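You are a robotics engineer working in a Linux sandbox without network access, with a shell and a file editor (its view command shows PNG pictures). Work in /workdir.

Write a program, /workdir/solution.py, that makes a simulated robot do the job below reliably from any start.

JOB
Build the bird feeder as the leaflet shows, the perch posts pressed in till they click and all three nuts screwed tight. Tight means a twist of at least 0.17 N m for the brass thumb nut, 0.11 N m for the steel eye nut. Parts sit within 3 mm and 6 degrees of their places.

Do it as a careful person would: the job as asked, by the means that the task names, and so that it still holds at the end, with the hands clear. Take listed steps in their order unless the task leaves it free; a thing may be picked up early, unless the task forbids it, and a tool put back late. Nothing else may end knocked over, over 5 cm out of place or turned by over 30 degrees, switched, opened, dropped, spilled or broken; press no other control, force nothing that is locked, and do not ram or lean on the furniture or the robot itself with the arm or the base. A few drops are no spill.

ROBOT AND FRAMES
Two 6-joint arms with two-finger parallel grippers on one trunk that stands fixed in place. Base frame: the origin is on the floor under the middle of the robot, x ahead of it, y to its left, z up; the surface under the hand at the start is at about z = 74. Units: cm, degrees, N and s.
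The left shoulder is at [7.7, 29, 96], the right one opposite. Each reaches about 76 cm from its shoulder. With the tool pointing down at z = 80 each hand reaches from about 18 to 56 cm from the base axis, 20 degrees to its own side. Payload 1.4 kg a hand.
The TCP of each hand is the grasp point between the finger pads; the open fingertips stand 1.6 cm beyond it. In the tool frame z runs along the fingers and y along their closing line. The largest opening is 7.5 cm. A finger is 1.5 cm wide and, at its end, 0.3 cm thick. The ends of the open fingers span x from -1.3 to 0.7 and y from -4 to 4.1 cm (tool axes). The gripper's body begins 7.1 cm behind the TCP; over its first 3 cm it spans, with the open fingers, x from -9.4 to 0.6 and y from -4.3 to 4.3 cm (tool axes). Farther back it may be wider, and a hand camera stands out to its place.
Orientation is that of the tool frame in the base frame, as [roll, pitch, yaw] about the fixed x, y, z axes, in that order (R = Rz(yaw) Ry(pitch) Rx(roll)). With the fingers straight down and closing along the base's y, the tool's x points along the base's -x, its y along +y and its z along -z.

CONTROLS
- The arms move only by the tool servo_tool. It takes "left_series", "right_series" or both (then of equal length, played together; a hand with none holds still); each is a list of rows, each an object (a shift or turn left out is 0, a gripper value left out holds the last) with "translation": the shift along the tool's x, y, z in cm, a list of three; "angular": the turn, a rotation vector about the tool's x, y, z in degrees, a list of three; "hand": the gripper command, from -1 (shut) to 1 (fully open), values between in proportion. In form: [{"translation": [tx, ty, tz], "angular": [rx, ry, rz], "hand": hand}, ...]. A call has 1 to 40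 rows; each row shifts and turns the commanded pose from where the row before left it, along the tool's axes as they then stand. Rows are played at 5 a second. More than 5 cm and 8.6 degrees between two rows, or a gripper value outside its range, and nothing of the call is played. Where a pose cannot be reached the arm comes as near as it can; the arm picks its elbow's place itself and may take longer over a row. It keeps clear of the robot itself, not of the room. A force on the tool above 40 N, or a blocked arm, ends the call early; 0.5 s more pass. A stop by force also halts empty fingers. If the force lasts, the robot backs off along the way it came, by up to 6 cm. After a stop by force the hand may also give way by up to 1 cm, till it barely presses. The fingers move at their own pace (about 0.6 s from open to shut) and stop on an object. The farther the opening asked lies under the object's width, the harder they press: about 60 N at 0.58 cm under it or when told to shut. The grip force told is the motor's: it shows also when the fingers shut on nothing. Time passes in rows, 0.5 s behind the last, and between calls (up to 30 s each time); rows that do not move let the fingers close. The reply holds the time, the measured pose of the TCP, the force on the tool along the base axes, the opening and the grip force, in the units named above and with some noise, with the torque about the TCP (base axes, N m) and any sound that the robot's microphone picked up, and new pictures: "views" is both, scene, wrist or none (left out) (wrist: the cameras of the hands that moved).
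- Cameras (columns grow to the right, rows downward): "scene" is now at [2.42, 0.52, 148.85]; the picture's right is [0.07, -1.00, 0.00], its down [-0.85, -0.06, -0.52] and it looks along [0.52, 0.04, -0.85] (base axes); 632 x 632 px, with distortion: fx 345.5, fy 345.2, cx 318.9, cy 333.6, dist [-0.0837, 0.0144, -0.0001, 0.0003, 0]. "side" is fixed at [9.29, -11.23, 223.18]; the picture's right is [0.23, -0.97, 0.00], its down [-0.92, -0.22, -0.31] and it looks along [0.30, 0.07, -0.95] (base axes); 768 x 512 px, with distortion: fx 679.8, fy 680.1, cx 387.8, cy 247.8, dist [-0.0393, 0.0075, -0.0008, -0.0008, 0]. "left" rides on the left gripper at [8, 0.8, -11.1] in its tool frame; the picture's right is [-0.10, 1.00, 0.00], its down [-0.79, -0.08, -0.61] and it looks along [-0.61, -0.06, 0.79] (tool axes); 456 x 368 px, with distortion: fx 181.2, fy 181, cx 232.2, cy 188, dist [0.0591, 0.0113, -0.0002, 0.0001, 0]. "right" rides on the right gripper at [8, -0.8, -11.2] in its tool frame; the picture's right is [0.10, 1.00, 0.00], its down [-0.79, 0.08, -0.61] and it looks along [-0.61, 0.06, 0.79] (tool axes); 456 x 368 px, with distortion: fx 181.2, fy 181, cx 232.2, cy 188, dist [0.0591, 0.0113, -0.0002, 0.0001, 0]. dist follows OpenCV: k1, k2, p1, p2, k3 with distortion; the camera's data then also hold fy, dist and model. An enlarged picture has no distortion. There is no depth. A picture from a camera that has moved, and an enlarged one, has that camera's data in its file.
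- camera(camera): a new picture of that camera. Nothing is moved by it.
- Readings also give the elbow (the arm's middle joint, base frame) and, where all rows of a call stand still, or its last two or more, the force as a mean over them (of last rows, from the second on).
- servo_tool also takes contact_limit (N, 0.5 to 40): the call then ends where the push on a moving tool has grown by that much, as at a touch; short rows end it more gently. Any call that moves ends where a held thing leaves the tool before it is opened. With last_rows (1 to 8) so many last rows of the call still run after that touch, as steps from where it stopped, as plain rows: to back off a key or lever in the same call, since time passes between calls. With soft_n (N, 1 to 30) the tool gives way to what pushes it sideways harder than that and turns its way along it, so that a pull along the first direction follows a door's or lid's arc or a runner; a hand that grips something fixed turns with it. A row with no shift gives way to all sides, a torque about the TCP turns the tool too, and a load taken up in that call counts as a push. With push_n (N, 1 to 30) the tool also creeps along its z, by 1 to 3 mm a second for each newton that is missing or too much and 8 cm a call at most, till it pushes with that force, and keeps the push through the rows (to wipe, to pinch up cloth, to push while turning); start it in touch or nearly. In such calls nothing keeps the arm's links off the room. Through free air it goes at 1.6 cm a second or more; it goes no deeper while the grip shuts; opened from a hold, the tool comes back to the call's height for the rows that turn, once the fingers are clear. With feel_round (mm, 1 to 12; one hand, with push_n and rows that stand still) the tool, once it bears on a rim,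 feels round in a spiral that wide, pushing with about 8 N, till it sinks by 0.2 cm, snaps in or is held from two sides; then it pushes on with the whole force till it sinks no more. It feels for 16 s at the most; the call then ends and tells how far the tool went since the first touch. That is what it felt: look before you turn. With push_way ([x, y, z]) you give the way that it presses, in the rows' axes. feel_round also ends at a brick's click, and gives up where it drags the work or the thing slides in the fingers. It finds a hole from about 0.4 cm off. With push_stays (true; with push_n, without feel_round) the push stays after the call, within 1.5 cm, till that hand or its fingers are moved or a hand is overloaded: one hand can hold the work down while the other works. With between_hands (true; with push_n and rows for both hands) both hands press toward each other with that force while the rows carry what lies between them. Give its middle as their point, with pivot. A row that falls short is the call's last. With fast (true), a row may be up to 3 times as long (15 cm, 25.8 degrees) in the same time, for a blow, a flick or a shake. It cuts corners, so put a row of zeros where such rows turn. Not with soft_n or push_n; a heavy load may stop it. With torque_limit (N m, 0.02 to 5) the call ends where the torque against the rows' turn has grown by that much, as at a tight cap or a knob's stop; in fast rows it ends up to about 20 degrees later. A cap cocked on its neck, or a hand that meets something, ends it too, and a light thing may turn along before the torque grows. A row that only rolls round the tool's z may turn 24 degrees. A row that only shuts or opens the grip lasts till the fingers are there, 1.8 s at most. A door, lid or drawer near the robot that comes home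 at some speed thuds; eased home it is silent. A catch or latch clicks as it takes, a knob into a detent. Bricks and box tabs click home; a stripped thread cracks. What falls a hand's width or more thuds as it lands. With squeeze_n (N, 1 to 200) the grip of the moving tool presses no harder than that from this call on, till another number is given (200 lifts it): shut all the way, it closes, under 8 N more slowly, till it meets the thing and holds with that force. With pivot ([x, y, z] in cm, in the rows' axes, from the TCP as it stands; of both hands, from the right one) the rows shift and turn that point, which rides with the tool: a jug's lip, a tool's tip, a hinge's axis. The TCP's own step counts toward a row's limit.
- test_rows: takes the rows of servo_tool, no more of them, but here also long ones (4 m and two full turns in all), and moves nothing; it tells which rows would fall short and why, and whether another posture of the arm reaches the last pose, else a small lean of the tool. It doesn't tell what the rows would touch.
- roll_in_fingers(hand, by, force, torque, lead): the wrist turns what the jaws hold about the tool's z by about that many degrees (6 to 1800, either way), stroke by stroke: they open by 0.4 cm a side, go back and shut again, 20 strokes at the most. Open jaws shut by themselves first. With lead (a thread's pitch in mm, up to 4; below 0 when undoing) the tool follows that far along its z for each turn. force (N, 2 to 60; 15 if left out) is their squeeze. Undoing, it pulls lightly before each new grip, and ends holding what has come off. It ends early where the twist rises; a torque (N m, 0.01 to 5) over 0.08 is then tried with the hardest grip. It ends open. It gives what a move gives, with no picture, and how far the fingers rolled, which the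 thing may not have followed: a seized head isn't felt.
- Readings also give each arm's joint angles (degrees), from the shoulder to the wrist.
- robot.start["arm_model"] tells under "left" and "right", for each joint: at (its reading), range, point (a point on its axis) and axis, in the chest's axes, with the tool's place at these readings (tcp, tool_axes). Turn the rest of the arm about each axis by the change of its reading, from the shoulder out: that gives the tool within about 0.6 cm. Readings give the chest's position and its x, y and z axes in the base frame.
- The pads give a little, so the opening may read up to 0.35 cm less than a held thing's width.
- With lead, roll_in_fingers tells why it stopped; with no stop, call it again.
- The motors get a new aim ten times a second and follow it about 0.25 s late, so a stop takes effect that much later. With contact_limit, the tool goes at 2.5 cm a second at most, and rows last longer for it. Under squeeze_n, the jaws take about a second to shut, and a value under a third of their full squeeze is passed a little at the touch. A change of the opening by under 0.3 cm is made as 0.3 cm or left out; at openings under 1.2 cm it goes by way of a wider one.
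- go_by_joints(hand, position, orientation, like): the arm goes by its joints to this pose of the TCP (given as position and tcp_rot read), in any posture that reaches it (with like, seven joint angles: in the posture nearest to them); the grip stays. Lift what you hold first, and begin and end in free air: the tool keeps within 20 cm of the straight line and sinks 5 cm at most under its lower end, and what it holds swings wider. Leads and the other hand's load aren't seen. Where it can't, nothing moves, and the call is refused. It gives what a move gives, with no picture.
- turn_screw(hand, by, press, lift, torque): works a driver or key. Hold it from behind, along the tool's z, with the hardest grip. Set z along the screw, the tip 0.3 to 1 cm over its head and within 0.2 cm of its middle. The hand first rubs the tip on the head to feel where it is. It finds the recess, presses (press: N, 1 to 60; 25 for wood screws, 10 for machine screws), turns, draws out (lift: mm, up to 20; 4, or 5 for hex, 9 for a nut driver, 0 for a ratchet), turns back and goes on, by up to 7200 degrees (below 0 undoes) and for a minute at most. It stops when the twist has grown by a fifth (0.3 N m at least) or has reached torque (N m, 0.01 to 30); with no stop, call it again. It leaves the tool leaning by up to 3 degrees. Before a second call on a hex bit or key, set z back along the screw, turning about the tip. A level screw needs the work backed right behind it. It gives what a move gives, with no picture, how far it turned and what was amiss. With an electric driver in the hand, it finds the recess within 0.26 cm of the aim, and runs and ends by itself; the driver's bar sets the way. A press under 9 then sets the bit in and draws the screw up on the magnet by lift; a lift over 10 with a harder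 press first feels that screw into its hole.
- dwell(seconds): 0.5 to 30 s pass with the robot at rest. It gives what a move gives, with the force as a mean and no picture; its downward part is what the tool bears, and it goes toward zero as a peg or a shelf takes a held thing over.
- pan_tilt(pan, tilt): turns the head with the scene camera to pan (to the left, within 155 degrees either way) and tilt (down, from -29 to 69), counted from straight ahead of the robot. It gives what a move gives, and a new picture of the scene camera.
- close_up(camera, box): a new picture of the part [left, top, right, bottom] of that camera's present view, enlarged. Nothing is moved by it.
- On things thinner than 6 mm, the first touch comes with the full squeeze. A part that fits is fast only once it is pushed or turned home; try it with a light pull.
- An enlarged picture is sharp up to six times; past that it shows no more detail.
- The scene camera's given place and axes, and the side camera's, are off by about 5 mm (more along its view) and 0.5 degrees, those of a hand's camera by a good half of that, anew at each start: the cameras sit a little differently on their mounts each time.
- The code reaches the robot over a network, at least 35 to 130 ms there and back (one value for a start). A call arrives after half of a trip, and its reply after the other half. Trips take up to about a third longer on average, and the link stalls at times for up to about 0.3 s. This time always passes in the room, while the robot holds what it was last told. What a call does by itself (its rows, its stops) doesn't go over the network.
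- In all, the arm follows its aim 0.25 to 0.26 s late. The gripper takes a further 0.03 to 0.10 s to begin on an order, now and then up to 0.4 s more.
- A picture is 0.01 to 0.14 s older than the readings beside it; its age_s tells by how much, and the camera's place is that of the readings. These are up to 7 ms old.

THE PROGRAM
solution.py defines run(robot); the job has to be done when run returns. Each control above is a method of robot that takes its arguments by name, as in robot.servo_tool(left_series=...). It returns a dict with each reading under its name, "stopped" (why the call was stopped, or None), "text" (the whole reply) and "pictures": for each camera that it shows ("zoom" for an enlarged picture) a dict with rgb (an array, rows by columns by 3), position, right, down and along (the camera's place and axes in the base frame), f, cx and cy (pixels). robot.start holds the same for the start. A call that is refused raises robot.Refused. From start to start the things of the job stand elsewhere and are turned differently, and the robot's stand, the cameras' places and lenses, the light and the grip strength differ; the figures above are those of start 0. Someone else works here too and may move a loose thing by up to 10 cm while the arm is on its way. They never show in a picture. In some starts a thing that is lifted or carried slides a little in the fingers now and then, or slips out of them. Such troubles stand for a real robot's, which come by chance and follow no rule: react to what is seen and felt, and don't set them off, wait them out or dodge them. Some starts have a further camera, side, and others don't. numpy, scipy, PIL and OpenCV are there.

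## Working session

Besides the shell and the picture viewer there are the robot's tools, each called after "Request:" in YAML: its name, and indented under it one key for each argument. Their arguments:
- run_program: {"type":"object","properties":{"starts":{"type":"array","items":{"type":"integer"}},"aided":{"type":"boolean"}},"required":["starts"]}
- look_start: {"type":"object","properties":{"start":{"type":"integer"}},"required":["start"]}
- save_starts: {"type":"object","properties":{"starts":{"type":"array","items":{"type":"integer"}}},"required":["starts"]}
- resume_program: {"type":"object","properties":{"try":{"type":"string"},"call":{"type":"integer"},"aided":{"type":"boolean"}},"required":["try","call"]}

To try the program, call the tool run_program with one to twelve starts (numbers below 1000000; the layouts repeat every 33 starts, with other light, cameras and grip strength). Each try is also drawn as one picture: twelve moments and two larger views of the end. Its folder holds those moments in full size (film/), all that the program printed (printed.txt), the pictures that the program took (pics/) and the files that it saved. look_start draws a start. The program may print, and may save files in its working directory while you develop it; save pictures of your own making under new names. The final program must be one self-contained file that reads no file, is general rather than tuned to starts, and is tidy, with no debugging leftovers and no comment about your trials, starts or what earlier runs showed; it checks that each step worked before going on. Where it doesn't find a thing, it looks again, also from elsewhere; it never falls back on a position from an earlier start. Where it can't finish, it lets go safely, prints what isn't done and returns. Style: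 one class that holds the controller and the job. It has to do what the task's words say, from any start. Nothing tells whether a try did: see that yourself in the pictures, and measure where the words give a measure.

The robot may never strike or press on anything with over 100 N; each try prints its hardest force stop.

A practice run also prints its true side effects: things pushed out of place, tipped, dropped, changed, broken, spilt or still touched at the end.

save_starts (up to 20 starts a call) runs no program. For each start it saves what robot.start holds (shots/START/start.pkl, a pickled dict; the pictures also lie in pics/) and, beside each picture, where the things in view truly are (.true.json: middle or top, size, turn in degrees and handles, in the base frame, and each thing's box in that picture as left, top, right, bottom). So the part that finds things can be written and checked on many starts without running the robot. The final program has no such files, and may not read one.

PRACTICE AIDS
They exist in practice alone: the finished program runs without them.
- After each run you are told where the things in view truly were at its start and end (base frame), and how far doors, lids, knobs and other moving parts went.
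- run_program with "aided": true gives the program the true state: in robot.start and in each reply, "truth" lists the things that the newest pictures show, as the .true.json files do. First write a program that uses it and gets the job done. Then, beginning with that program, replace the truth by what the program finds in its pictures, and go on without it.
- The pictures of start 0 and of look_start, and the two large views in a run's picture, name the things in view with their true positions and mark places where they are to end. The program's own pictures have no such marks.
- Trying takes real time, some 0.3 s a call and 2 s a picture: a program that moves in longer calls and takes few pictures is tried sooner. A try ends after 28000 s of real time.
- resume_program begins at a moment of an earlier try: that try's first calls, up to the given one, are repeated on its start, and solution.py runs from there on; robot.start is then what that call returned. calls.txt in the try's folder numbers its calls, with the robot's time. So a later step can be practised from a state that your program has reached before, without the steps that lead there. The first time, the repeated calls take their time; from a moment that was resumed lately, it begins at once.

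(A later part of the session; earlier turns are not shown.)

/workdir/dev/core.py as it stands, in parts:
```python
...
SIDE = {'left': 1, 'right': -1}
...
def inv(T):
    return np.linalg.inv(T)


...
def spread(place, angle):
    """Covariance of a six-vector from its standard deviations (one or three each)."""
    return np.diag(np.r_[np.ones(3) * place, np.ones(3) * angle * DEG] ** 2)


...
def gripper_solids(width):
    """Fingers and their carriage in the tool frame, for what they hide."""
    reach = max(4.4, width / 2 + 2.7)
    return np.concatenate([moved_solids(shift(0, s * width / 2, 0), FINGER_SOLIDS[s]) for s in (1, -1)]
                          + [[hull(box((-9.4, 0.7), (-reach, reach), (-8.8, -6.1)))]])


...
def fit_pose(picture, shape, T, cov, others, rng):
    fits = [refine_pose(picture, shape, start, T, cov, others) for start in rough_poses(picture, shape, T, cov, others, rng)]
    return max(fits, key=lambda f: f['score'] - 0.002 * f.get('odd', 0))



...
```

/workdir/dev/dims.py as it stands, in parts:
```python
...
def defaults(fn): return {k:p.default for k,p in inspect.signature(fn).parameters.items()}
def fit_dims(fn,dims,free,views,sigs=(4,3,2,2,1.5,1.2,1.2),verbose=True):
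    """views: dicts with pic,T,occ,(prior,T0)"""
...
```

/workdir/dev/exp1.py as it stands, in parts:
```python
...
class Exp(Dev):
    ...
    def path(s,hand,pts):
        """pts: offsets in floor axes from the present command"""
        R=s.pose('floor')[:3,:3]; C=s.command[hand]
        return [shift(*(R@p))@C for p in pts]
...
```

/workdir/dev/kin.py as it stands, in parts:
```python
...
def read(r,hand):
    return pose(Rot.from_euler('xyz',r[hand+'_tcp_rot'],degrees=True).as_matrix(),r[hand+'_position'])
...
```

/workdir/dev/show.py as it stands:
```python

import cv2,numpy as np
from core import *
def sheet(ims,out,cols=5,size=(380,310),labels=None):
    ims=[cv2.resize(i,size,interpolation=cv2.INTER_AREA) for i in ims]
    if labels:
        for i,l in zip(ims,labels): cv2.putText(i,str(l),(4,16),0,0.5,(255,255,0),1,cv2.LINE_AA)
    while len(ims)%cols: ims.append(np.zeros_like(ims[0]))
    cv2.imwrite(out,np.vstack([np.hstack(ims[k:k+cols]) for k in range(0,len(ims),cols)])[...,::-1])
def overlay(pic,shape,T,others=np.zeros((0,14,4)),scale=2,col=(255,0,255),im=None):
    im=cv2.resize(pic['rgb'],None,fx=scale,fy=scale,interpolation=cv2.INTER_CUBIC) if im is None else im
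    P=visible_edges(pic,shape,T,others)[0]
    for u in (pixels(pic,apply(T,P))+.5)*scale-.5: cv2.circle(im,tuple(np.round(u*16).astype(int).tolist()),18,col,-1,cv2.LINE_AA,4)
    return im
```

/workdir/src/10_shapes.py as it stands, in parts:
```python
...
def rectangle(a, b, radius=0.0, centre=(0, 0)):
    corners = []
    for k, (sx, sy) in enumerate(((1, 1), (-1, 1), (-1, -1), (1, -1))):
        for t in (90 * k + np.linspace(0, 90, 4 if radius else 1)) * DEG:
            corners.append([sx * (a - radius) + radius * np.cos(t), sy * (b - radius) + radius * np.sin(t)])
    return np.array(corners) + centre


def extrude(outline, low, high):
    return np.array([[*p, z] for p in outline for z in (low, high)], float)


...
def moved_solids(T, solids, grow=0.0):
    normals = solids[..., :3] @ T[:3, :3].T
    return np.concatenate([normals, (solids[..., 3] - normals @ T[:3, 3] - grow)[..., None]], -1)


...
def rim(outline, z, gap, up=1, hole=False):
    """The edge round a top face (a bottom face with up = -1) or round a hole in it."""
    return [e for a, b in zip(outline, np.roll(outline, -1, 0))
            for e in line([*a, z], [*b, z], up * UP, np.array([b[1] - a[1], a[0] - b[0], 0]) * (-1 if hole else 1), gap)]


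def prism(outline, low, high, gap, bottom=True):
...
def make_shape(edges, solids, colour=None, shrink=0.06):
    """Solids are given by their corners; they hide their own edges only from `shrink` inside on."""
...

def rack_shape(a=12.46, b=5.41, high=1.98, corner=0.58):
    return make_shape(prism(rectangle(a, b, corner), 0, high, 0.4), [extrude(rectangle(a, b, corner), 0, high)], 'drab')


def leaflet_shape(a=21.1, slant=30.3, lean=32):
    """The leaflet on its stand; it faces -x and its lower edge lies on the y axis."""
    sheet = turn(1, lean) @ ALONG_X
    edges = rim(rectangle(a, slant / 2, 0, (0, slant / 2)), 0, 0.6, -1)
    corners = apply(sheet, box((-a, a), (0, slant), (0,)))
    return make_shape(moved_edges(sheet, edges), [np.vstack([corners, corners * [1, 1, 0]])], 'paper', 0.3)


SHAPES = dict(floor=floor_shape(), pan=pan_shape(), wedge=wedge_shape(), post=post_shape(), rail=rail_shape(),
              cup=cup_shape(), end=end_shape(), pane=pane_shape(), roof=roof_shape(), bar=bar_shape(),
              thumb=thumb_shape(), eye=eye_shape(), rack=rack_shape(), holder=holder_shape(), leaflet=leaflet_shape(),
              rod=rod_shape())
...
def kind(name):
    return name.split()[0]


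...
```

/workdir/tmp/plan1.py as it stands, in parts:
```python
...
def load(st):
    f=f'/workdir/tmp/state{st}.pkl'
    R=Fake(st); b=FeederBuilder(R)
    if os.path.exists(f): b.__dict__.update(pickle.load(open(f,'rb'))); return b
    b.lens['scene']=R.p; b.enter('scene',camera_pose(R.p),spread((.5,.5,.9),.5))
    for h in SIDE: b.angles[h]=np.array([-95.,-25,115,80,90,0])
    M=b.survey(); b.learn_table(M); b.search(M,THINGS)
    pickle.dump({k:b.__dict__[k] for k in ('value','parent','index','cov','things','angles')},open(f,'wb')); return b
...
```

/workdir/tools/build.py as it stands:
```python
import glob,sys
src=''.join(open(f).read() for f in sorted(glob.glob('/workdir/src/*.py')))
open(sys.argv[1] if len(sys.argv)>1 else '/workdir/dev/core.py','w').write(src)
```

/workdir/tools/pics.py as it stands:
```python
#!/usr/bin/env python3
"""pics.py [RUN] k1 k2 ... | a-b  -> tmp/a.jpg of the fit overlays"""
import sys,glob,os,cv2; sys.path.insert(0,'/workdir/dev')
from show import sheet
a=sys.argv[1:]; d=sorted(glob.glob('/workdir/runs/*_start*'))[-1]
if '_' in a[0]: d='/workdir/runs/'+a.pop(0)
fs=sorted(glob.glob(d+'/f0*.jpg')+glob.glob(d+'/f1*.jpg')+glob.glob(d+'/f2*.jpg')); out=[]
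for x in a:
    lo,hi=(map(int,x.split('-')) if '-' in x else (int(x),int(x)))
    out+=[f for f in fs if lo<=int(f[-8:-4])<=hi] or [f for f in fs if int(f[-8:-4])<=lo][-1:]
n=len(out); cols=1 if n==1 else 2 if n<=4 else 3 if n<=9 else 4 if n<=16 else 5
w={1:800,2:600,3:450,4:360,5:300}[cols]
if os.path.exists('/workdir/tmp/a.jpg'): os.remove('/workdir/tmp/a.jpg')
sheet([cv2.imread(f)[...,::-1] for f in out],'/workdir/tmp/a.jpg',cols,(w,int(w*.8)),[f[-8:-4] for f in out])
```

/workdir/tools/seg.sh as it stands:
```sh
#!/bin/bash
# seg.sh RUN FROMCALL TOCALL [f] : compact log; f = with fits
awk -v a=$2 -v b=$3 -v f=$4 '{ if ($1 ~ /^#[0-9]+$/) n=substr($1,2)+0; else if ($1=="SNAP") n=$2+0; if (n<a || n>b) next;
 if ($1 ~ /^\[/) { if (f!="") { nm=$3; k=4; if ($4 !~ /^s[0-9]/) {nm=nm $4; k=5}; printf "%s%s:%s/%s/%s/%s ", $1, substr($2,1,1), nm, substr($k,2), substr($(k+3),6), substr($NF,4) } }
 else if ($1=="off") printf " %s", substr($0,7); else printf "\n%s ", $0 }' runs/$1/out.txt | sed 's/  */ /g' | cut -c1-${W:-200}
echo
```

```bash
cd /workdir; W=260 tools/seg.sh 028_start10 165 190 f; W=260 tools/seg.sh 028_start10 452 487 f | cut -c1-420; W=330 tools/seg.sh 028_start2 93 135 f
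```

```text
#169 153s left at [True] True 
SNAP 169 ('install', ('end',)) t=153 wall 262 cpu 21 {'servo_tool': 136, 'pan_tilt': 2, 'close_up': 103} 
#169 153s MOVE pane 2 right fit cost 0.4 w0.3 tilt 15 slant 0 to [38.67 1.14 78.11] grasp at [-0.15 0. 6.97] [135]r:rack/0.58/0.24/2 [136]r:holder/0.72/0.12/2 [137]r:floor/0.83/0.15/3 [138]r:pan2/0.49/0.19/7 [139]r:pane2/0.53/0.07/1 [140]s:pane2/0.37/0.04/1 
#173 156s SETBACK pane 2 is not where it was [('install', 2499), ('carry_out', 2029), ('pick', 1960), ('close_on', 1935), ('make_sure', 1918)] 
SNAP 173 setback t=156 wall 270 cpu 22 {'servo_tool': 139, 'pan_tilt': 2, 'close_up': 106} [141]s:floor/0.82/0.02/0 [142]s:roof/0.82/0.03/0 [143]s:end1/0.64/0.04/2 [144]s:rack/0.58/0.04/2 [145]s:end2/0.72/0.04/3 [146]s:pane1/0.65/0.05/1 [147]s:holder/0.84/0.01
#185 165s confirm pane 2 [0.4] needs 0.40 colour 0.98 part 0.71 
#186 165s confirm thumb 2 [0.75] needs 0.41 colour 0.12 part 1.00 
#187 165s confirm pane 2 [0.4] needs 0.40 colour 0.97 part 0.71 
#188 165s confirm pane 2 [0.43 0.44 0.44 0.43] needs 0.52 colour 0.95 part 0.30 
#189 165s confirm pane 2 [0.4] needs 0.40 colour 0.97 part 0.71 
missing ['pane 2', 'thumb 2'] 
#189 165s MOVE pane 1 right fit cost 0.4 w0.3 tilt 15 slant 0 to [38.63 1.25 78.09] grasp at [-0.15 0. 6.97] [162]r:rack/0.69/0.18/1 [163]r:holder/0.75/0.12/2 [164]r:floor/0.85/0.10/1 [165]r:pan2/0.50/0.05/1 [166]r:pane1/0.67/0.05/2 [167]r:pane1/0.52/0.10/3 [1


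#454 412s confirm pane 2 [0.6] needs 0.40 colour 0.88 part 0.69 
hunted; missing ['thumb 2'] 
hunted; missing ['thumb 2'] 
#455 412s MOVE pane 2 right fit cost 1.4 w0.3 tilt 25 slant 0 to [45.49 0.82 78.02] grasp at [-0.18 0. 6.94] [614]r:rack/0.69/2.43/20 [615]r:holder/0.71/0.69/10 [616]r:floor/0.75/0.41/20 [617]r:pan2/0.50/0.44/9 [618]r:pane2/0.24/0.71/24 [619]s:pane2/0.04/0.44/
#459 417s SETBACK pane 2 is not where it was [('install', 2499), ('carry_out', 2029), ('pick', 1960), ('close_on', 1935), ('make_sure', 1918)] 
SNAP 459 setback t=417 wall 829 cpu 58 {'servo_tool': 423, 'pan_tilt': 2, 'close_up': 348} [620]s:floor/0.84/0.33/7 [621]s:roof/0.81/0.03/0 [622]s:end1/0.66/0.03/2 [623]s:rack/0.11/0.26/4 
#471 425s SETBACK the rack has been moved [('recover', 2525), ('take_stock', 1417), ('follow', 1544)] 
SNAP 471 setback t=425 wall 850 cpu 62 {'servo_tool': 429, 'pan_tilt': 2, 'close_up': 358} [624]s:floor/0.84/0.02/0 [625]s:roof/0.81/0.02/0 [626]s:end1/0.65/0.03/2 [627]s:rack/0.58/0.01/1 [628]s:end2/0.63/0.02/1 [629]s:pane1/0.80/0.00/0 [630]s:holder/0.72/0.51
#481 425s confirm pane 2 [0.4] needs 0.40 colour 0.97 part 0.71 
#482 425s confirm thumb 2 [0.74] needs 0.41 colour 0.12 part 1.00 
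missing ['thumb 2'] 
#482 425s MOVE pane 2 right fit cost 1.6 w0.3 tilt 20 slant 0 to [45.49 0.88 78.02] grasp at [ 2.66 -0. 6.95] [645]r:rack/0.56/0.51/10 [646]r:holder/0.73/0.10/4 [647]r:pane2/0.39/0.15/10 [648]s:pane2/0.38/0.03/1 
#486 439s SETBACK pane 2 is not where it was [('install', 2499), ('carry_out', 2029), ('pick', 1960), ('close_on', 1935), ('make_sure', 1918)] 
SNAP 486 setback t=439 wall 876 cpu 66 {'servo_tool': 434, 'pan_tilt': 2, 'close_up': 375} [649]s:floor/0.83/0.01/0 [650]s:roof/0.81/0.02/0 [651]s:end1/0.66/0.03/2 [652]s:rack/0.58/0.01/0 [653]s:end2/0.63/0.02/1 [654]s:pane1/0.81/0.00/0 [655]s:holder/0.75/0.60


#94 86s left at [True] True 
SNAP 94 ('install', ('end',)) t=86 wall 162 cpu 15 {'servo_tool': 70, 'pan_tilt': 2, 'close_up': 74} 
#94 86s MOVE end 2 left fit cost 3.7 w1.8 tilt 40 slant 0 to [41.85 22.54 75.08] grasp at [-0. -2.81 10.09] [68]l:rack/0.70/2.31/6 [69]l:end2/0.55/0.87/45 [70]l:floor/0.91/1.03/4 [71]l:end2/0.36/2.23/11 [72]s:end2/0.39/0.82/12 
#99 101s SETBACK end 2 is not where it was [('install', 2499), ('carry_out', 2029), ('pick', 1960), ('close_on', 1935), ('make_sure', 1918)] 
SNAP 99 setback t=101 wall 176 cpu 18 {'servo_tool': 78, 'pan_tilt': 2, 'close_up': 76} [73]s:floor/0.82/0.01/0 [74]s:roof/0.85/0.06/1 [75]s:end1/0.55/0.07/2 [76]s:rack/0.66/1.23/26 [77]s:pane1/0.81/1.33/8 [78]s:pane2/0.72/0.26/6 [79]s:holder/0.86/0.02/1 [80]s:rail1/0.85/0.02/0 [81]s:rail2/0.87/0.01/0 [82]s:wedge/0.80/0.04/1 [83
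#111 111s confirm end 2 [0.78] needs 0.40 colour 0.75 part 0.96 
missing [] 
#111 111s MOVE end 2 left fit cost 3.5 w1.8 tilt 39 slant 0 to [42.03 22.38 75.09] grasp at [-0. -2.81 10.09] [95]l:rack/0.29/1.10/11 [96]l:end2/0.42/0.28/2 [97]l:floor/0.65/3.45/17 [98]l:end2/0.36/0.74/6 [99]s:end2/0.69/0.04/1 [100]l:end2/0.39/0.72/11 [101]s:end2/0.60/0.01/0 [102]l:end2/0.67/2.19/13 
#122 127s before closing [-0.3 0.03 -0.06 0. 0.01 0. ] [-1.4, 1.3, -0.1] 
#123 128s closed 1.76 1.79 [103]l:end2/0.83/0.59/16 
#125 130s in hand [ 0.61 -0.03 0.26 -0.53 3.6 -0.2 ] [104]s:floor/0.81/3.61/3 [105]s:floor/0.82/0.01/0 [106]l:floor/0.85/0.60/5 [107]l:roof/0.79/0.09/1 [108]l:end1/0.88/0.04/0 [109]l:rack/0.82/0.13/3 [110]l:rod2/0.95/0.27/19 [111]l:end2/0.89/0.01/0 [112]s:floor/0.80/0.04/2 [113]s:rod2/0.00/0.00/0 [114]s:end2/0.82/0.11/1 [115]l:f
TRIAL end H1 off [-0.04 0.02 -0.01 0.02] t5.0 dz -0.08 lag [0.16 0.02 0.44] F [-1.6 -0.9 5.4] M [ 0. -0.12 0. ] seen [-0.1 0.14] 0.67 floor 0.02 0.0 hand 0.00 0.0 OUT [122]s:floor/0.82/0.02/0 [123]l:floor/0.85/0.06/1 [124]l:rod2/0.00/0.00/0 [125]l:end2/0.87/0.00/0 off [ 0.23 0.92 15.82 0.17 0.92 16.11]
TRIAL end H1 off [ 0.07 -0.18 0.08 -0.18] t5.0 dz -0.12 lag [0.44 0.01 0.56] F [-2.6 -0.5 4.1] M [ 0.05 -0.13 0.05] seen [-0.11 0.18] 0.95 floor 0.01 0.0 hand 0.00 0.0 OUT [126]s:floor/0.81/0.01/0 [127]l:floor/0.84/0.06/1 [128]l:rod2/0.00/0.00/0 [129]l:end2/0.87/0.00/0 off [ 0.06 0.48 15.94 0.02 0.48 16.06]
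TRIAL end H1 off [ 0.03 -0.16 0.05 -0.16] t5.0 dz -0.07 lag [ 0.5 -0.03 0.53] F [-3. -1.1 7.1] M [ 0.03 -0.17 0.07] seen [0.01 0.13] 0.49 floor 0.01 0.0 hand 0.00 0.0 OUT [130]s:floor/0.81/0.01/0 [131]l:floor/0.83/0.05/1 [132]l:rod2/0.00/0.00/0 [133]l:end2/0.87/0.01/0 off [ 0.23 0.67 15.9 0.17 0.67 16.09]
TRIAL end H1 off [-0.06 -0.07 -0.06 -0.07] t5.0 dz -0.03 lag [0.46 0.01 0.65] F [-1.8 -0.7 4.9] M [ 0.05 -0.16 0.01] seen [-0.03 0.16] 0.71 floor 0.01 0.0 hand 0.00 0.0 OUT [134]s:floor/0.82/0.01/0 [135]l:floor/0.84/0.09/1 [136]l:rod2/0.00/0.00/0 [137]l:end2/0.86/0.01/0 off [ 0.21 0.8 15.83 0.14 0.79 16.09]
TRIAL end H1 off [ 0.01 0.08 -0.02 0.08] t5.0 dz -0.05 lag [ 0.55 -0.02 0.72] F [-1.5 -1.4 6. ] M [ 0.05 -0.17 0.05] seen [-0.1 0.16] 0.83 floor 0.01 0.0 hand 0.00 0.0 OUT [138]s:floor/0.82/0.01/0 [139]l:floor/0.83/0.07/1 [140]l:rod2/0.00/0.00/0 [141]l:end2/0.88/0.00/0 off [ 0.12 0.66 15.87 0.13 0.65 16.09]
TRIAL end H1 off [0.06 0. 0.06 0. ] t5.0 dz -0.04 lag [0.52 0.03 0.65] F [-3.4 0.6 6.8] M [ 0.12 -0.17 0.03] seen [-0.06 0.16] 0.67 floor 0.01 0.0 hand 0.00 0.0 OUT [142]s:floor/0.82/0.01/0 [143]l:floor/0.85/0.05/1 [144]l:rod2/0.00/0.00/0 [145]l:end2/0.86/0.01/0 off [ 0.17 0.43 15.95 0.16 0.43 16.06]
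TRIAL end H1 off [-0.05 -0.05 -0.03 -0.05] t5.0 dz -0.01 lag [0.44 0.05 0.66] F [-3.7 1.1 7.9] M [ 0.08 -0.2 0.04] seen [0.02 0.13] 0.46 floor 0.01 0.0 hand 0.00 0.0 OUT [146]s:floor/0.82/0.01/0 [147]l:floor/0.85/0.05/0 [148]l:rod2/0.00/0.00/0 [149]l:end2/0.87/0.01/0 off [ 0.13 0.6 15.91 0.11 0.59 16.07]
TRIAL end H1 off [ 0. -0.18 0. -0.18] t5.0 dz -0.07 lag [0.64 0.03 0.66] F [-1.6 -1.3 7.4] M [ 0.08 -0.22 0.04] seen [-0.02 0.14] 0.61 floor 0.01 0.0 hand 0.00 0.0 OUT [150]s:floor/0.82/0.01/0 [151]l:floor/0.84/0.14/2 [152]l:rod2/0.00/0.06/0 [153]l:end2/0.87/0.01/0 off [ 0.25 0.66 15.88 0.22 0.66 16.07]
TRIAL end H1 off [-0.01 -0.04 -0. -0.04] t5.0 dz -0.11 lag [0.46 0.1 0.6 ] F [-2.9 -0.2 8.9] M [ 0.07 -0.22 0.02] seen [-0.05 0.14] 0.71 floor 0.01 0.0 hand 0.00 0.0 OUT [154]s:floor/0.82/0.01/0 [155]l:floor/0.85/0.09/2 [156]l:rod2/0.00/0.09/0 [157]l:end2/0.86/0.00/0 off [ 0.31 0.52 15.85 0.28 0.51 16.03]
TRIAL end H1 off [0.04 0.06 0.04 0.06] t5.0 dz 0.01 lag [0.37 0.07 0.58] F [-3.3 -0.5 2.8] M [ 0.03 -0.17 0.05] seen [-0.08 0.1 ] 0.60 floor 0.00 0.0 hand 0.00 0.0 OUT [158]s:floor/0.82/0.01/0 [159]l:floor/0.84/0.06/1 [160]l:rod2/0.00/0.00/0 [161]l:end2/0.88/0.00/0 off [ 0.22 0.82 15.88 0.16 0.82 16.09]
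TRIAL end H1 off [ 0.1 -0.06 0.15 -0.06] t5.0 dz -0.06 lag [ 0.8 -0.03 0.77] F [-1. -1.3 5. ] M [ 0.08 -0.22 0.01] seen [-0.05 0.16] 0.85 floor 0.01 0.0 hand 0.00 0.0 OUT [162]s:floor/0.83/0.00/0 [163]l:floor/0.84/0.04/0 [164]l:rod2/0.00/0.00/0 [165]l:end2/0.86/0.02/1 off [ 0.1 0.37 15.9 0.08 0.37 16.05]
TRIAL end H1 off [0.04 0.09 0.03 0.09] t5.0 dz -0.03 lag [0.69 0.03 0.8 ] F [-1.1 -0.2 7.6] M [ 0.07 -0.19 0.04] seen [-0.03 0.12] 0.39 floor 0.01 0.0 hand 0.00 0.0 OUT 
```

```bash
cd /workdir; python3 tools/pics.py 028_start2 68 71 72 95 98 102 103 110 113 117 120 124; cp tmp/a.jpg tmp/b.jpg; python3 tools/pics.py 028_start10 135 139 140 614 618 619 645 647 648
```

```text
(no output)
```

View /workdir/tmp/b.jpg

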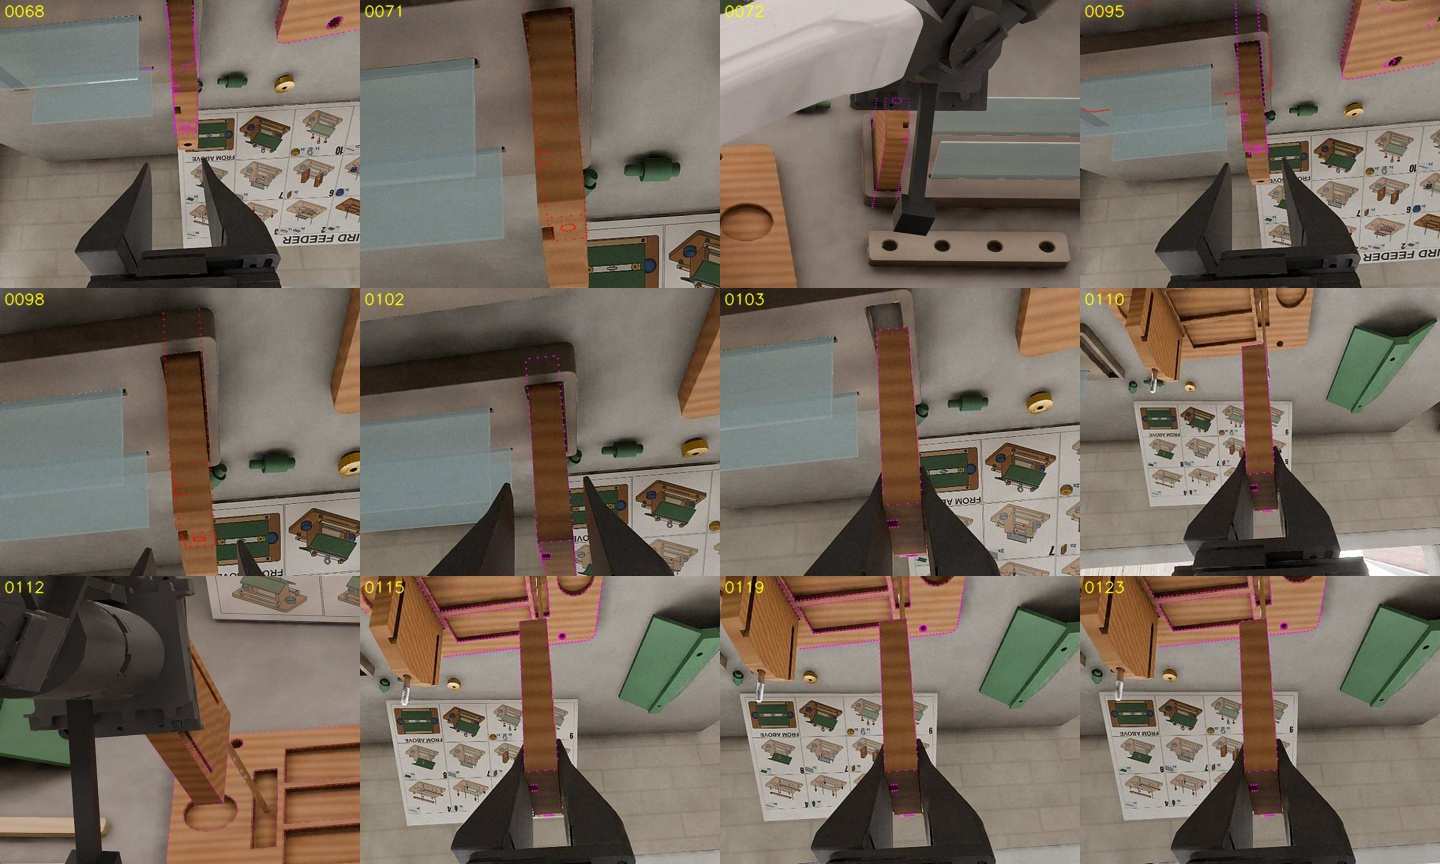

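View /workdir/tmp/a.jpg

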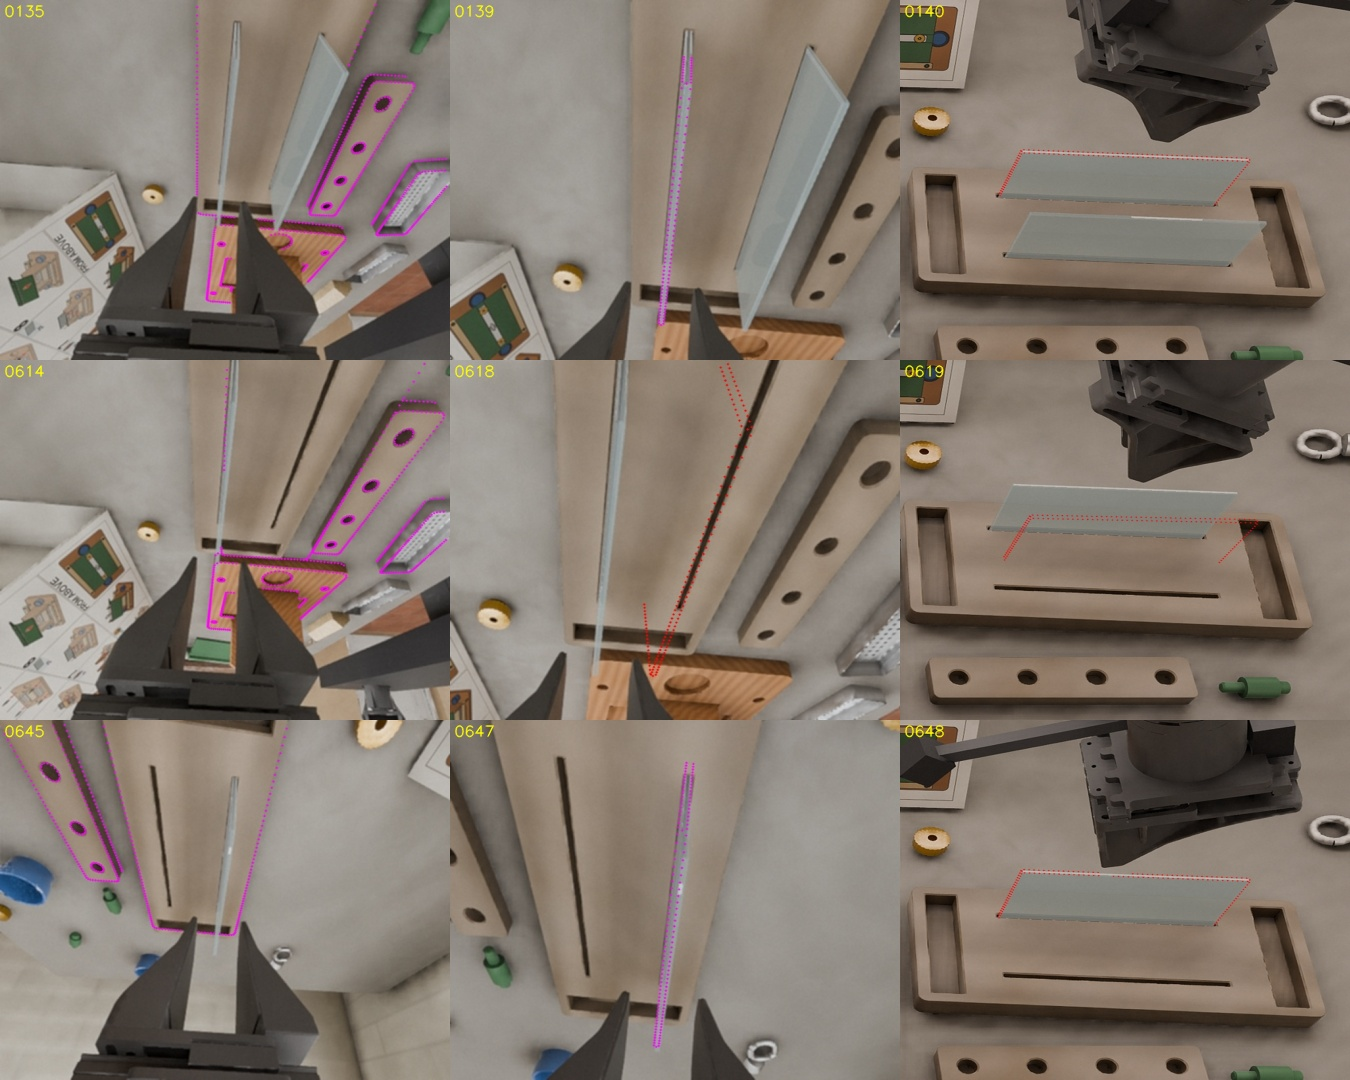

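```bash
cd /workdir; W=520 tools/seg.sh 028_start11 400 440 f | grep -v "^TRIAL.*zzz" | head -12;  W=900 tools/seg.sh 028_start11 400 540 f | grep "said\|pane F" | cut -c1-520| head -4
```

```text
#400 353s confirm thumb 1 [0.71] needs 0.40 colour 0.12 part 1.00 
#401 353s confirm thumb 1 [0.75] needs 0.42 colour 0.14 part 1.00 
#402 353s confirm thumb 1 [0.75] needs 0.48 colour 0.13 part 1.00 
missing ['thumb 1', 'thumb 2'] 
#402 353s MOVE pane 2 right fit cost 1.9 w0.3 tilt 25 slant 0 to [46.94 -1.22 78.05] grasp at [-0.18 0. 6.94] [576]r:rack/0.67/0.69/17 [577]r:holder/0.74/0.66/3 [578]r:pane2/0.60/0.25/6 [579]s:pane2/0.47/0.04/1 [580]r:pane2/0.54/0.12/2 [581]s:pane2/0.45/0.03/0 [582]r:pane2/0.51/0.21/3 
#413 366s before closing [ 0.08 -0.05 0. -0. 0. 0. ] [3.1, 0.8, -0.3] 
#414 368s closed 0.21 0.3 [583]r:pane2/0.58/0.15/3 
#416 370s in hand [-0.09 0. 0.05 -0.36 -0.14 0.69] [584]s:floor/0.84/0.03/1 [585]s:floor/0.85/0.02/0 [586]r:floor/0.82/0.14/1 [587]r:end2/0.65/0.06/3 [588]r:end1/0.80/0.05/1 [589]r:rail2/0.71/0.11/2 [590]r:end1/0.76/0.04/1 [591]r:end2/0.59/0.04/2 [592]r:pane2/0.58/0.09/3 [593]s:floor/0.85/0.02/1 [594]s:end1/0.74/0.01/0 [595]s:end2/0.64/0.05/5 [596]s:pane2/0.41/0.41/10 [597]r:floor/0.88/0.09/2 [598]r:end1/0.76/0.08/3 [599]r:end2/0.62/0.06/2 [600]r:pane2/0.59/0.09/3 [601]r:floor/0.72/0.15/12 [602]r:end1/0.00/0.00/0 [
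TRIAL pane W off [ 0.09 -0.01 0.09 -0.04] t3.3 dz -0.27 lag [0.16 0.23 0.08] F [2.4 0.8 2. ] M [ 0. -0.04 -0.06] seen [-0.35 -0.28] 0.43 floor 0.02 0.0 hand 0.00 0.1 OUT [626]s:floor/0.84/0.03/0 [627]s:floor/0.83/0.03/1 [628]s:end1/0.73/0.01/1 [629]s:end2/0.64/0.05/6 [630]s:pane2/0.38/0.45/10 [631]r:floor/0.88/0.08/1 [632]r:end1/0.72/0.09/3 [633]r:end2/0.64/0.05/2 [634]r:pane2/0.58/0.08/1 [635]r:floor/0.78/0.14/11 [636]r:end1/0.00/0.00/0 [637]r:end2/0.62/0.02/1 [638]r:pane2/0.57/0.26/4 [639]r:floor/0.86/0.03/1 [640
TRIAL pane H1 off [-0.08 0.04 -0.08 0.08] t5.0 dz -0.30 lag [0.31 0.29 0.15] F [-0.1 -1.5 0.9] M [ 0.11 -0.03 0. ] seen [-0.34 -0.27] 0.36 floor 0.02 0.0 hand 0.00 0.1 OUT [643]s:floor/0.84/0.02/0 [644]s:floor/0.82/0.03/1 [645]s:end1/0.71/0.05/6 [646]s:end2/0.64/0.03/6 [647]s:pane2/0.38/0.42/11 [648]r:floor/0.87/0.04/0 [649]r:end1/0.73/0.10/4 [650]r:end2/0.64/0.07/2 [651]r:pane2/0.58/0.08/1 [652]r:floor/0.91/0.09/5 [653]r:end1/0.00/0.00/0 [654]r:end2/0.62/0.01/0 [655]r:pane2/0.55/0.26/4 [656]r:floor/0.86/0.02/1 [65
TRIAL pane W off [ 0.03 -0.01 0.03 0.03] t3.2 dz -0.28 lag [0.18 0.38 0.22] F [ 0.3 -0.8 3.6] M [0.16 0. 0.02] seen [-0.34 -0.29] 0.37 floor 0.01 0.0 hand 0.00 0.1 OUT [660]s:floor/0.85/0.02/0 [661]s:floor/0.82/0.00/0 [662]s:end1/0.77/0.03/1 [663]s:end2/0.62/0.06/7 [664]s:pane2/0.38/0.47/13 [665]r:floor/0.87/0.06/1 [666]r:end1/0.76/0.07/2 [667]r:end2/0.65/0.06/3 [668]r:pane2/0.59/0.08/1 [669]r:floor/0.90/0.10/5 [670]r:end1/0.00/0.00/0 [671]r:end2/0.61/0.02/0 [672]r:pane2/0.60/0.28/5 [673]r:floor/0.86/0.03/1 [674]r:
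 said ['the right tool went since the first touch: [0.52, -0.23, -7.46]'] [711]s:floor/0.86/0.01/0 [712]s:floor/0.77/0.04/3 [713]s:end1/0.73/0.04/2 [714]s:end2/0.58/0.06/21 [715]s:pane2/0.72/0.37/9 [716]r:floor/0.86/0.33/10 [717]r:end1/0.93/0.06/2 [718]r:end2/0.66/0.12/11 [719]r:pane2/0.67/0.04/2 [720]r:floor/0.87/0.10/7 [721]r:end1/0.00/0.00/0 [722]r:end2/0.73/0.00/0 [723]r:pane2/0.00/0.00/0 [724]r:floor/0.82/0.04/4 [725]r:end1/0.00/0.00/0 [726]r:end2/0.65/0.01/0 [727]r:pane2/0.76/0.01/4 off [ 0.61 -0.64 0.08 0.58
TRIAL pane F off [ 0.02 -0.02 0.02 -0.06] t11.0 dz -7.81 lag [0. 0. 0.] F [ 0.7 -0.7 -0.1] M [-0.01 -0.02 -0.07] seen [-7.92 -7.18] 1.48 floor 0.03 0.0 hand 0.48 1.9 OUT [728]s:floor/0.85/0.02/0 [729]s:floor/0.85/0.02/1 [730]s:end1/0.73/0.03/1 [731]s:end2/0.60/0.03/3 [732]s:pane2/0.39/0.19/3 [733]r:floor/0.89/0.05/0 [734]r:end1/0.77/0.05/1 [735]r:end2/0.62/0.04/4 [736]r:pane2/0.53/0.02/2 [737]r:floor/0.74/0.15/13 [738]r:end1/0.00/0.00/0 [739]r:end2/0.54/0.02/2 [740]r:pane2/0.63/0.14/11 [741]r:floor/0.00/0.00/0 [742
 said [] [745]s:floor/0.85/0.01/0 [746]s:floor/0.79/0.02/1 [747]s:end1/0.74/0.03/3 [748]s:end2/0.59/0.03/16 [749]s:pane2/0.71/0.03/3 [750]r:floor/0.86/0.05/1 [751]r:end1/0.89/0.07/1 [752]r:end2/0.62/0.06/11 [753]r:pane2/0.66/0.02/0 [754]r:floor/0.00/0.00/0 [755]r:end1/0.00/0.00/0 [756]r:end2/0.68/0.00/0 [757]r:pane2/0.00/0.00/0 [758]r:floor/0.85/0.06/6 [759]r:end1/0.76/0.07/4 [760]r:end2/0.65/0.03/1 [761]r:pane2/0.74/0.01/1 off [-0.24 -0.05 0.14 -0.24 -0.01 0.12]
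TRIAL pane F off [-0. -0.04 -0. -0.1 ] t13.4 dz -7.82 lag [0. 0. 0.] F [-0.4 0.2 1.3] M [0.06 0.01 0.02] seen [-7.86 -7.88] 0.24 floor 0.00 0.1 hand 0.03 0.1 IN 
```

```bash
cd /workdir; cat dev/dims.py; cat tmp/det2.py | head -50; cat tmp/ld.py; ls runs/028_start10/f*.pkl | head -30 | tr '\n' ' '
```

```text
from core import *
import inspect
def defaults(fn): return {k:p.default for k,p in inspect.signature(fn).parameters.items()}
def fit_dims(fn,dims,free,views,sigs=(4,3,2,2,1.5,1.2,1.2),verbose=True):
    """views: dicts with pic,T,occ,(prior,T0)"""
    dims=dict(dims)
    for sg in sigs:
        m=fn(**dims); alt=[]
        for k in free:
            for eps in(1e-4,-1e-4):
                a=fn(**{**dims,k:dims[k]+eps})
                if len(a['edges'])==len(m['edges']): break
            alt.append((a['edges']-m['edges'])/eps)
        A=np.eye(len(free))/0.2**2; b=np.zeros(len(free)); back=[]; sc=[]
        for v in views:
            p=v['pic']; T=v['T']; P,n,_,i=visible_edges(p,m,T,v['occ'])
            if len(P)<8: back.append(None); continue
            J=np.einsum('na,nai->ni',n,pixel_rates(p,T,P)); E=m['edges'][i]; side=unit(np.cross(E[:,3:6],unit(E[:,:3]-inv(T)[:3,3])))
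            K=np.stack([((a[i,:3]+side*a[i,12:13])*J[:,:3]).sum(1) for a in alt],1)
            off,g=edge_peaks(p,pixels(p,apply(T,P)),n,int(3*sg+1)); w=g*np.exp(-0.5*(off/sg)**2); W=w.sum(1); y=(w*off).sum(1)/(W+1e-9); wt=W/(W+.25)*min(1,100/len(P))
            info=np.linalg.inv(v['prior']); e=delta(v['T0'],T)
            H=np.linalg.inv((J.T*wt)@J+info); B=(J.T*wt)@K; r=J.T@(wt*y)-info@e
            A+=(K.T*wt)@K-B.T@H@B; b+=K.T@(wt*y)-B.T@H@r; back.append((H,B,r)); sc.append(w.max(1).mean())
        x=np.linalg.solve(A,b)
        for k,d in zip(free,x): dims[k]+=float(d)
        for v,q in zip(views,back):
            if q: v['T']=v['T']@step(q[0]@(q[2]-q[1]@x))
    sd=np.sqrt(np.diag(np.linalg.inv(A)))
    if verbose: print('score',np.round(sc,2),' '.join('%s=%.3f(%.3f)'%(k,dims[k],s) for k,s in zip(free,sd)))
    return dims
import sys,pickle,time,json; sys.path.insert(0,'/workdir/dev')
from core import *
from show import *
from aid import NAMES
class Fake:
    def __init__(s,st):
        s.L=pickle.load(open(f'/workdir/runs/005_start{st}/log.pkl','rb'))
        s.start=pickle.load(open(f'/workdir/shots/{st}/start.pkl','rb')); s.n=0
        p=s.L[0]['pic']; K=np.array([[p['f'],0,p['cx']],[0,p['f'],p['cy']],[0,0,1]])
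        w=dict(p,rgb=cv2.undistort(p['rgb'],K,p['dist']),camera='scene'); del w['dist']
        s.M=mosaic(w,[e['pic'] for e in s.L[1:7]]); s.p=p; s.K=K
    def close_up(s,camera,box):
        s.n+=1
        c=cv2.undistortPoints(np.array([[box[0],box[1]],[box[2],box[3]],[box[0],box[3]],[box[2],box[1]]],float)[:,None],s.K,s.p['dist'])[:,0]
        lo,hi=c.min(0),c.max(0); f=min(632/(hi-lo).max(),1300); k=f/s.M['f']; cx,cy=-lo*f
        A=np.array([[k,0,cx-k*s.M['cx']],[0,k,cy-k*s.M['cy']]])
        out=dict(s.p,rgb=cv2.warpAffine(s.M['rgb'],A,tuple(int(v) for v in (hi-lo)*f),flags=cv2.INTER_CUBIC),f=f,cx=cx,cy=cy); del out['dist']
        return dict(pictures=dict(zoom=out))
ims=[]
for st in map(int,sys.argv[2:]):
    R=Fake(st); b=FeederBuilder(R); t0=time.time()
    if sys.argv[1]=='v': b.note=print
    b.lens['scene']=R.p; b.enter('scene',camera_pose(R.p),spread((.5,.5,.9),.5))
    for h in SIDE: b.angles[h]=np.array([-95.,-25,115,80,90,0])
    M=b.survey(); b.learn_table(M); b.search(M,THINGS)
    print(st,'time %.1f zooms %d missing'%(time.time()-t0,R.n),[n for n in THINGS if n not in b.things])
    errs=[]
    for t in json.load(open('/workdir/tmp/truth20.json'))[str(st)]:
        k=NAMES.get(t['name'],'post'); c=[np.linalg.norm(apply(b.pose(n),b.shape(n)['middle'])-t['centre']) for n in b.things if kind(n)==k]
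        errs.append('%s %.1f'%(k,min(c+[99])))
    print('  ',[e for e in errs if float(e.split()[1])>0.9])
    im=M['rgb'].copy(); view=inv(b.pose('scene'))
    for n in b.things: overlay(M,b.shape(n),view@b.pose(n),b.screens(M,n),1,im=im)
    ims.append(im)
sheet(ims,'/workdir/tmp/a.png',2 if len(ims)>1 else 1,(950,700) if len(ims)>1 else (1500,1100))
import sys,pickle,time; sys.path.insert(0,'/workdir/dev')
from rig import *
class NoRobot:
    n=0;t=0
def ld(f):
    b=Dev.__new__(Dev); b.__dict__.update(pickle.load(open('/workdir/runs/'+f,'rb'))); b.robot=NoRobot(); return b
runs/028_start10/f0026.pkl runs/028_start10/f0033.pkl runs/028_start10/f0035.pkl runs/028_start10/f0038.pkl runs/028_start10/f0042.pkl runs/028_start10/f0046.pkl runs/028_start10/f0050.pkl runs/028_start10/f0054.pkl runs/028_start10/f0058.pkl runs/028_start10/f0062.pkl runs/028_start10/f0066.pkl runs/028_start10/f0070.pkl runs/028_start10/f0073.pkl runs/028_start10/f0076.pkl runs/028_start10/f0079.pkl runs/028_start10/f0082.pkl runs/028_start10/f0096.pkl runs/028_start10/f0103.pkl runs/028_start10/f0105.pkl runs/028_start10/f0108.pkl runs/028_start10/f0112.pkl runs/028_start10/f0116.pkl runs/028_start10/f0119.pkl runs/028_start10/f0122.pkl runs/028_start10/f0125.pkl runs/028_start10/f0128.pkl runs/028_start10/f0170.pkl runs/028_start10/f0177.pkl runs/028_start10/f0180.pkl runs/028_start10/f0184.pkl 
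```

```bash
cd /workdir; python3 - <<'E'
s=open('src/10_shapes.py').read()
a=s.index('def rack_shape'); b=s.index('def leaflet_shape')
s=s[:a]+'''def rack_shape(a=12.46, b=5.41, high=1.98, corner=0.58, x=10.6, thick=1.0, long=4.6, y=2.8, slit=0.22, span=7.05):
    edges = prism(rectangle(a, b, corner), 0, high, 0.4)
    for s in (1, -1):
        for slot in (rectangle(thick, long, 0, (s * x, 0)), rectangle(span, slit, 0, (0, s * y))):
            edges += rim(slot, high - 0.03, 0.4, hole=True)
    return make_shape(edges, [extrude(rectangle(a, b, corner), 0, high)], 'drab', 0.1)


'''+s[b:]
open('src/10_shapes.py','w').write(s)
E
python3 tools/build.py; cat > tmp/rackfit.py <<'E'
import sys,pickle,glob; sys.path.insert(0,'dev')
from dims import *
from show import *
views=[]
for f in sorted(glob.glob('runs/028_start*/f*.pkl')):
    d=pickle.load(open(f,'rb')); p=d['pic']; V=inv(d['view']); T=V@d['poses']['rack']
    occ=np.concatenate([moved_solids(V@P,SHAPES[kind(n)]['solids'],0.1) for n,P in d['poses'].items() if n not in('rack','left','right')]+[moved_solids(V@d['poses'][h],gripper_solids(d['width'][h]),0.2) for h in SIDE])
    if p['camera']=='scene' or np.linalg.norm(T[:3,3])>26: continue
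    r=fit_pose(p,SHAPES['rack'],T,spread(0.2,1),occ,np.random.default_rng(0))
    if r['count']>100 and r['score']>0.55: views.append(dict(pic=p,T=r['pose'],T0=r['pose'],prior=spread(.2,1),occ=occ)); print(f,r['count'],r['score'])
    if len(views)>11: break
d=fit_dims(rack_shape,defaults(rack_shape),['x','thick','long','y','slit','span','high'],views)
sheet([overlay(v['pic'],rack_shape(**d),v['T'],v['occ']) for v in views[:6]],'tmp/a.jpg',3,(450,360))
E
python3 tmp/rackfit.py
```

```text
runs/028_start11/f0143.pkl 134 0.6488298150458668
runs/028_start11/f0583.pkl 236 0.6576190483553211
score [0.74 0.79] x=10.593(0.059) thick=0.929(0.038) long=4.572(0.045) y=2.664(0.014) slit=0.001(0.009) span=7.092(0.071) high=1.901(0.118)
```

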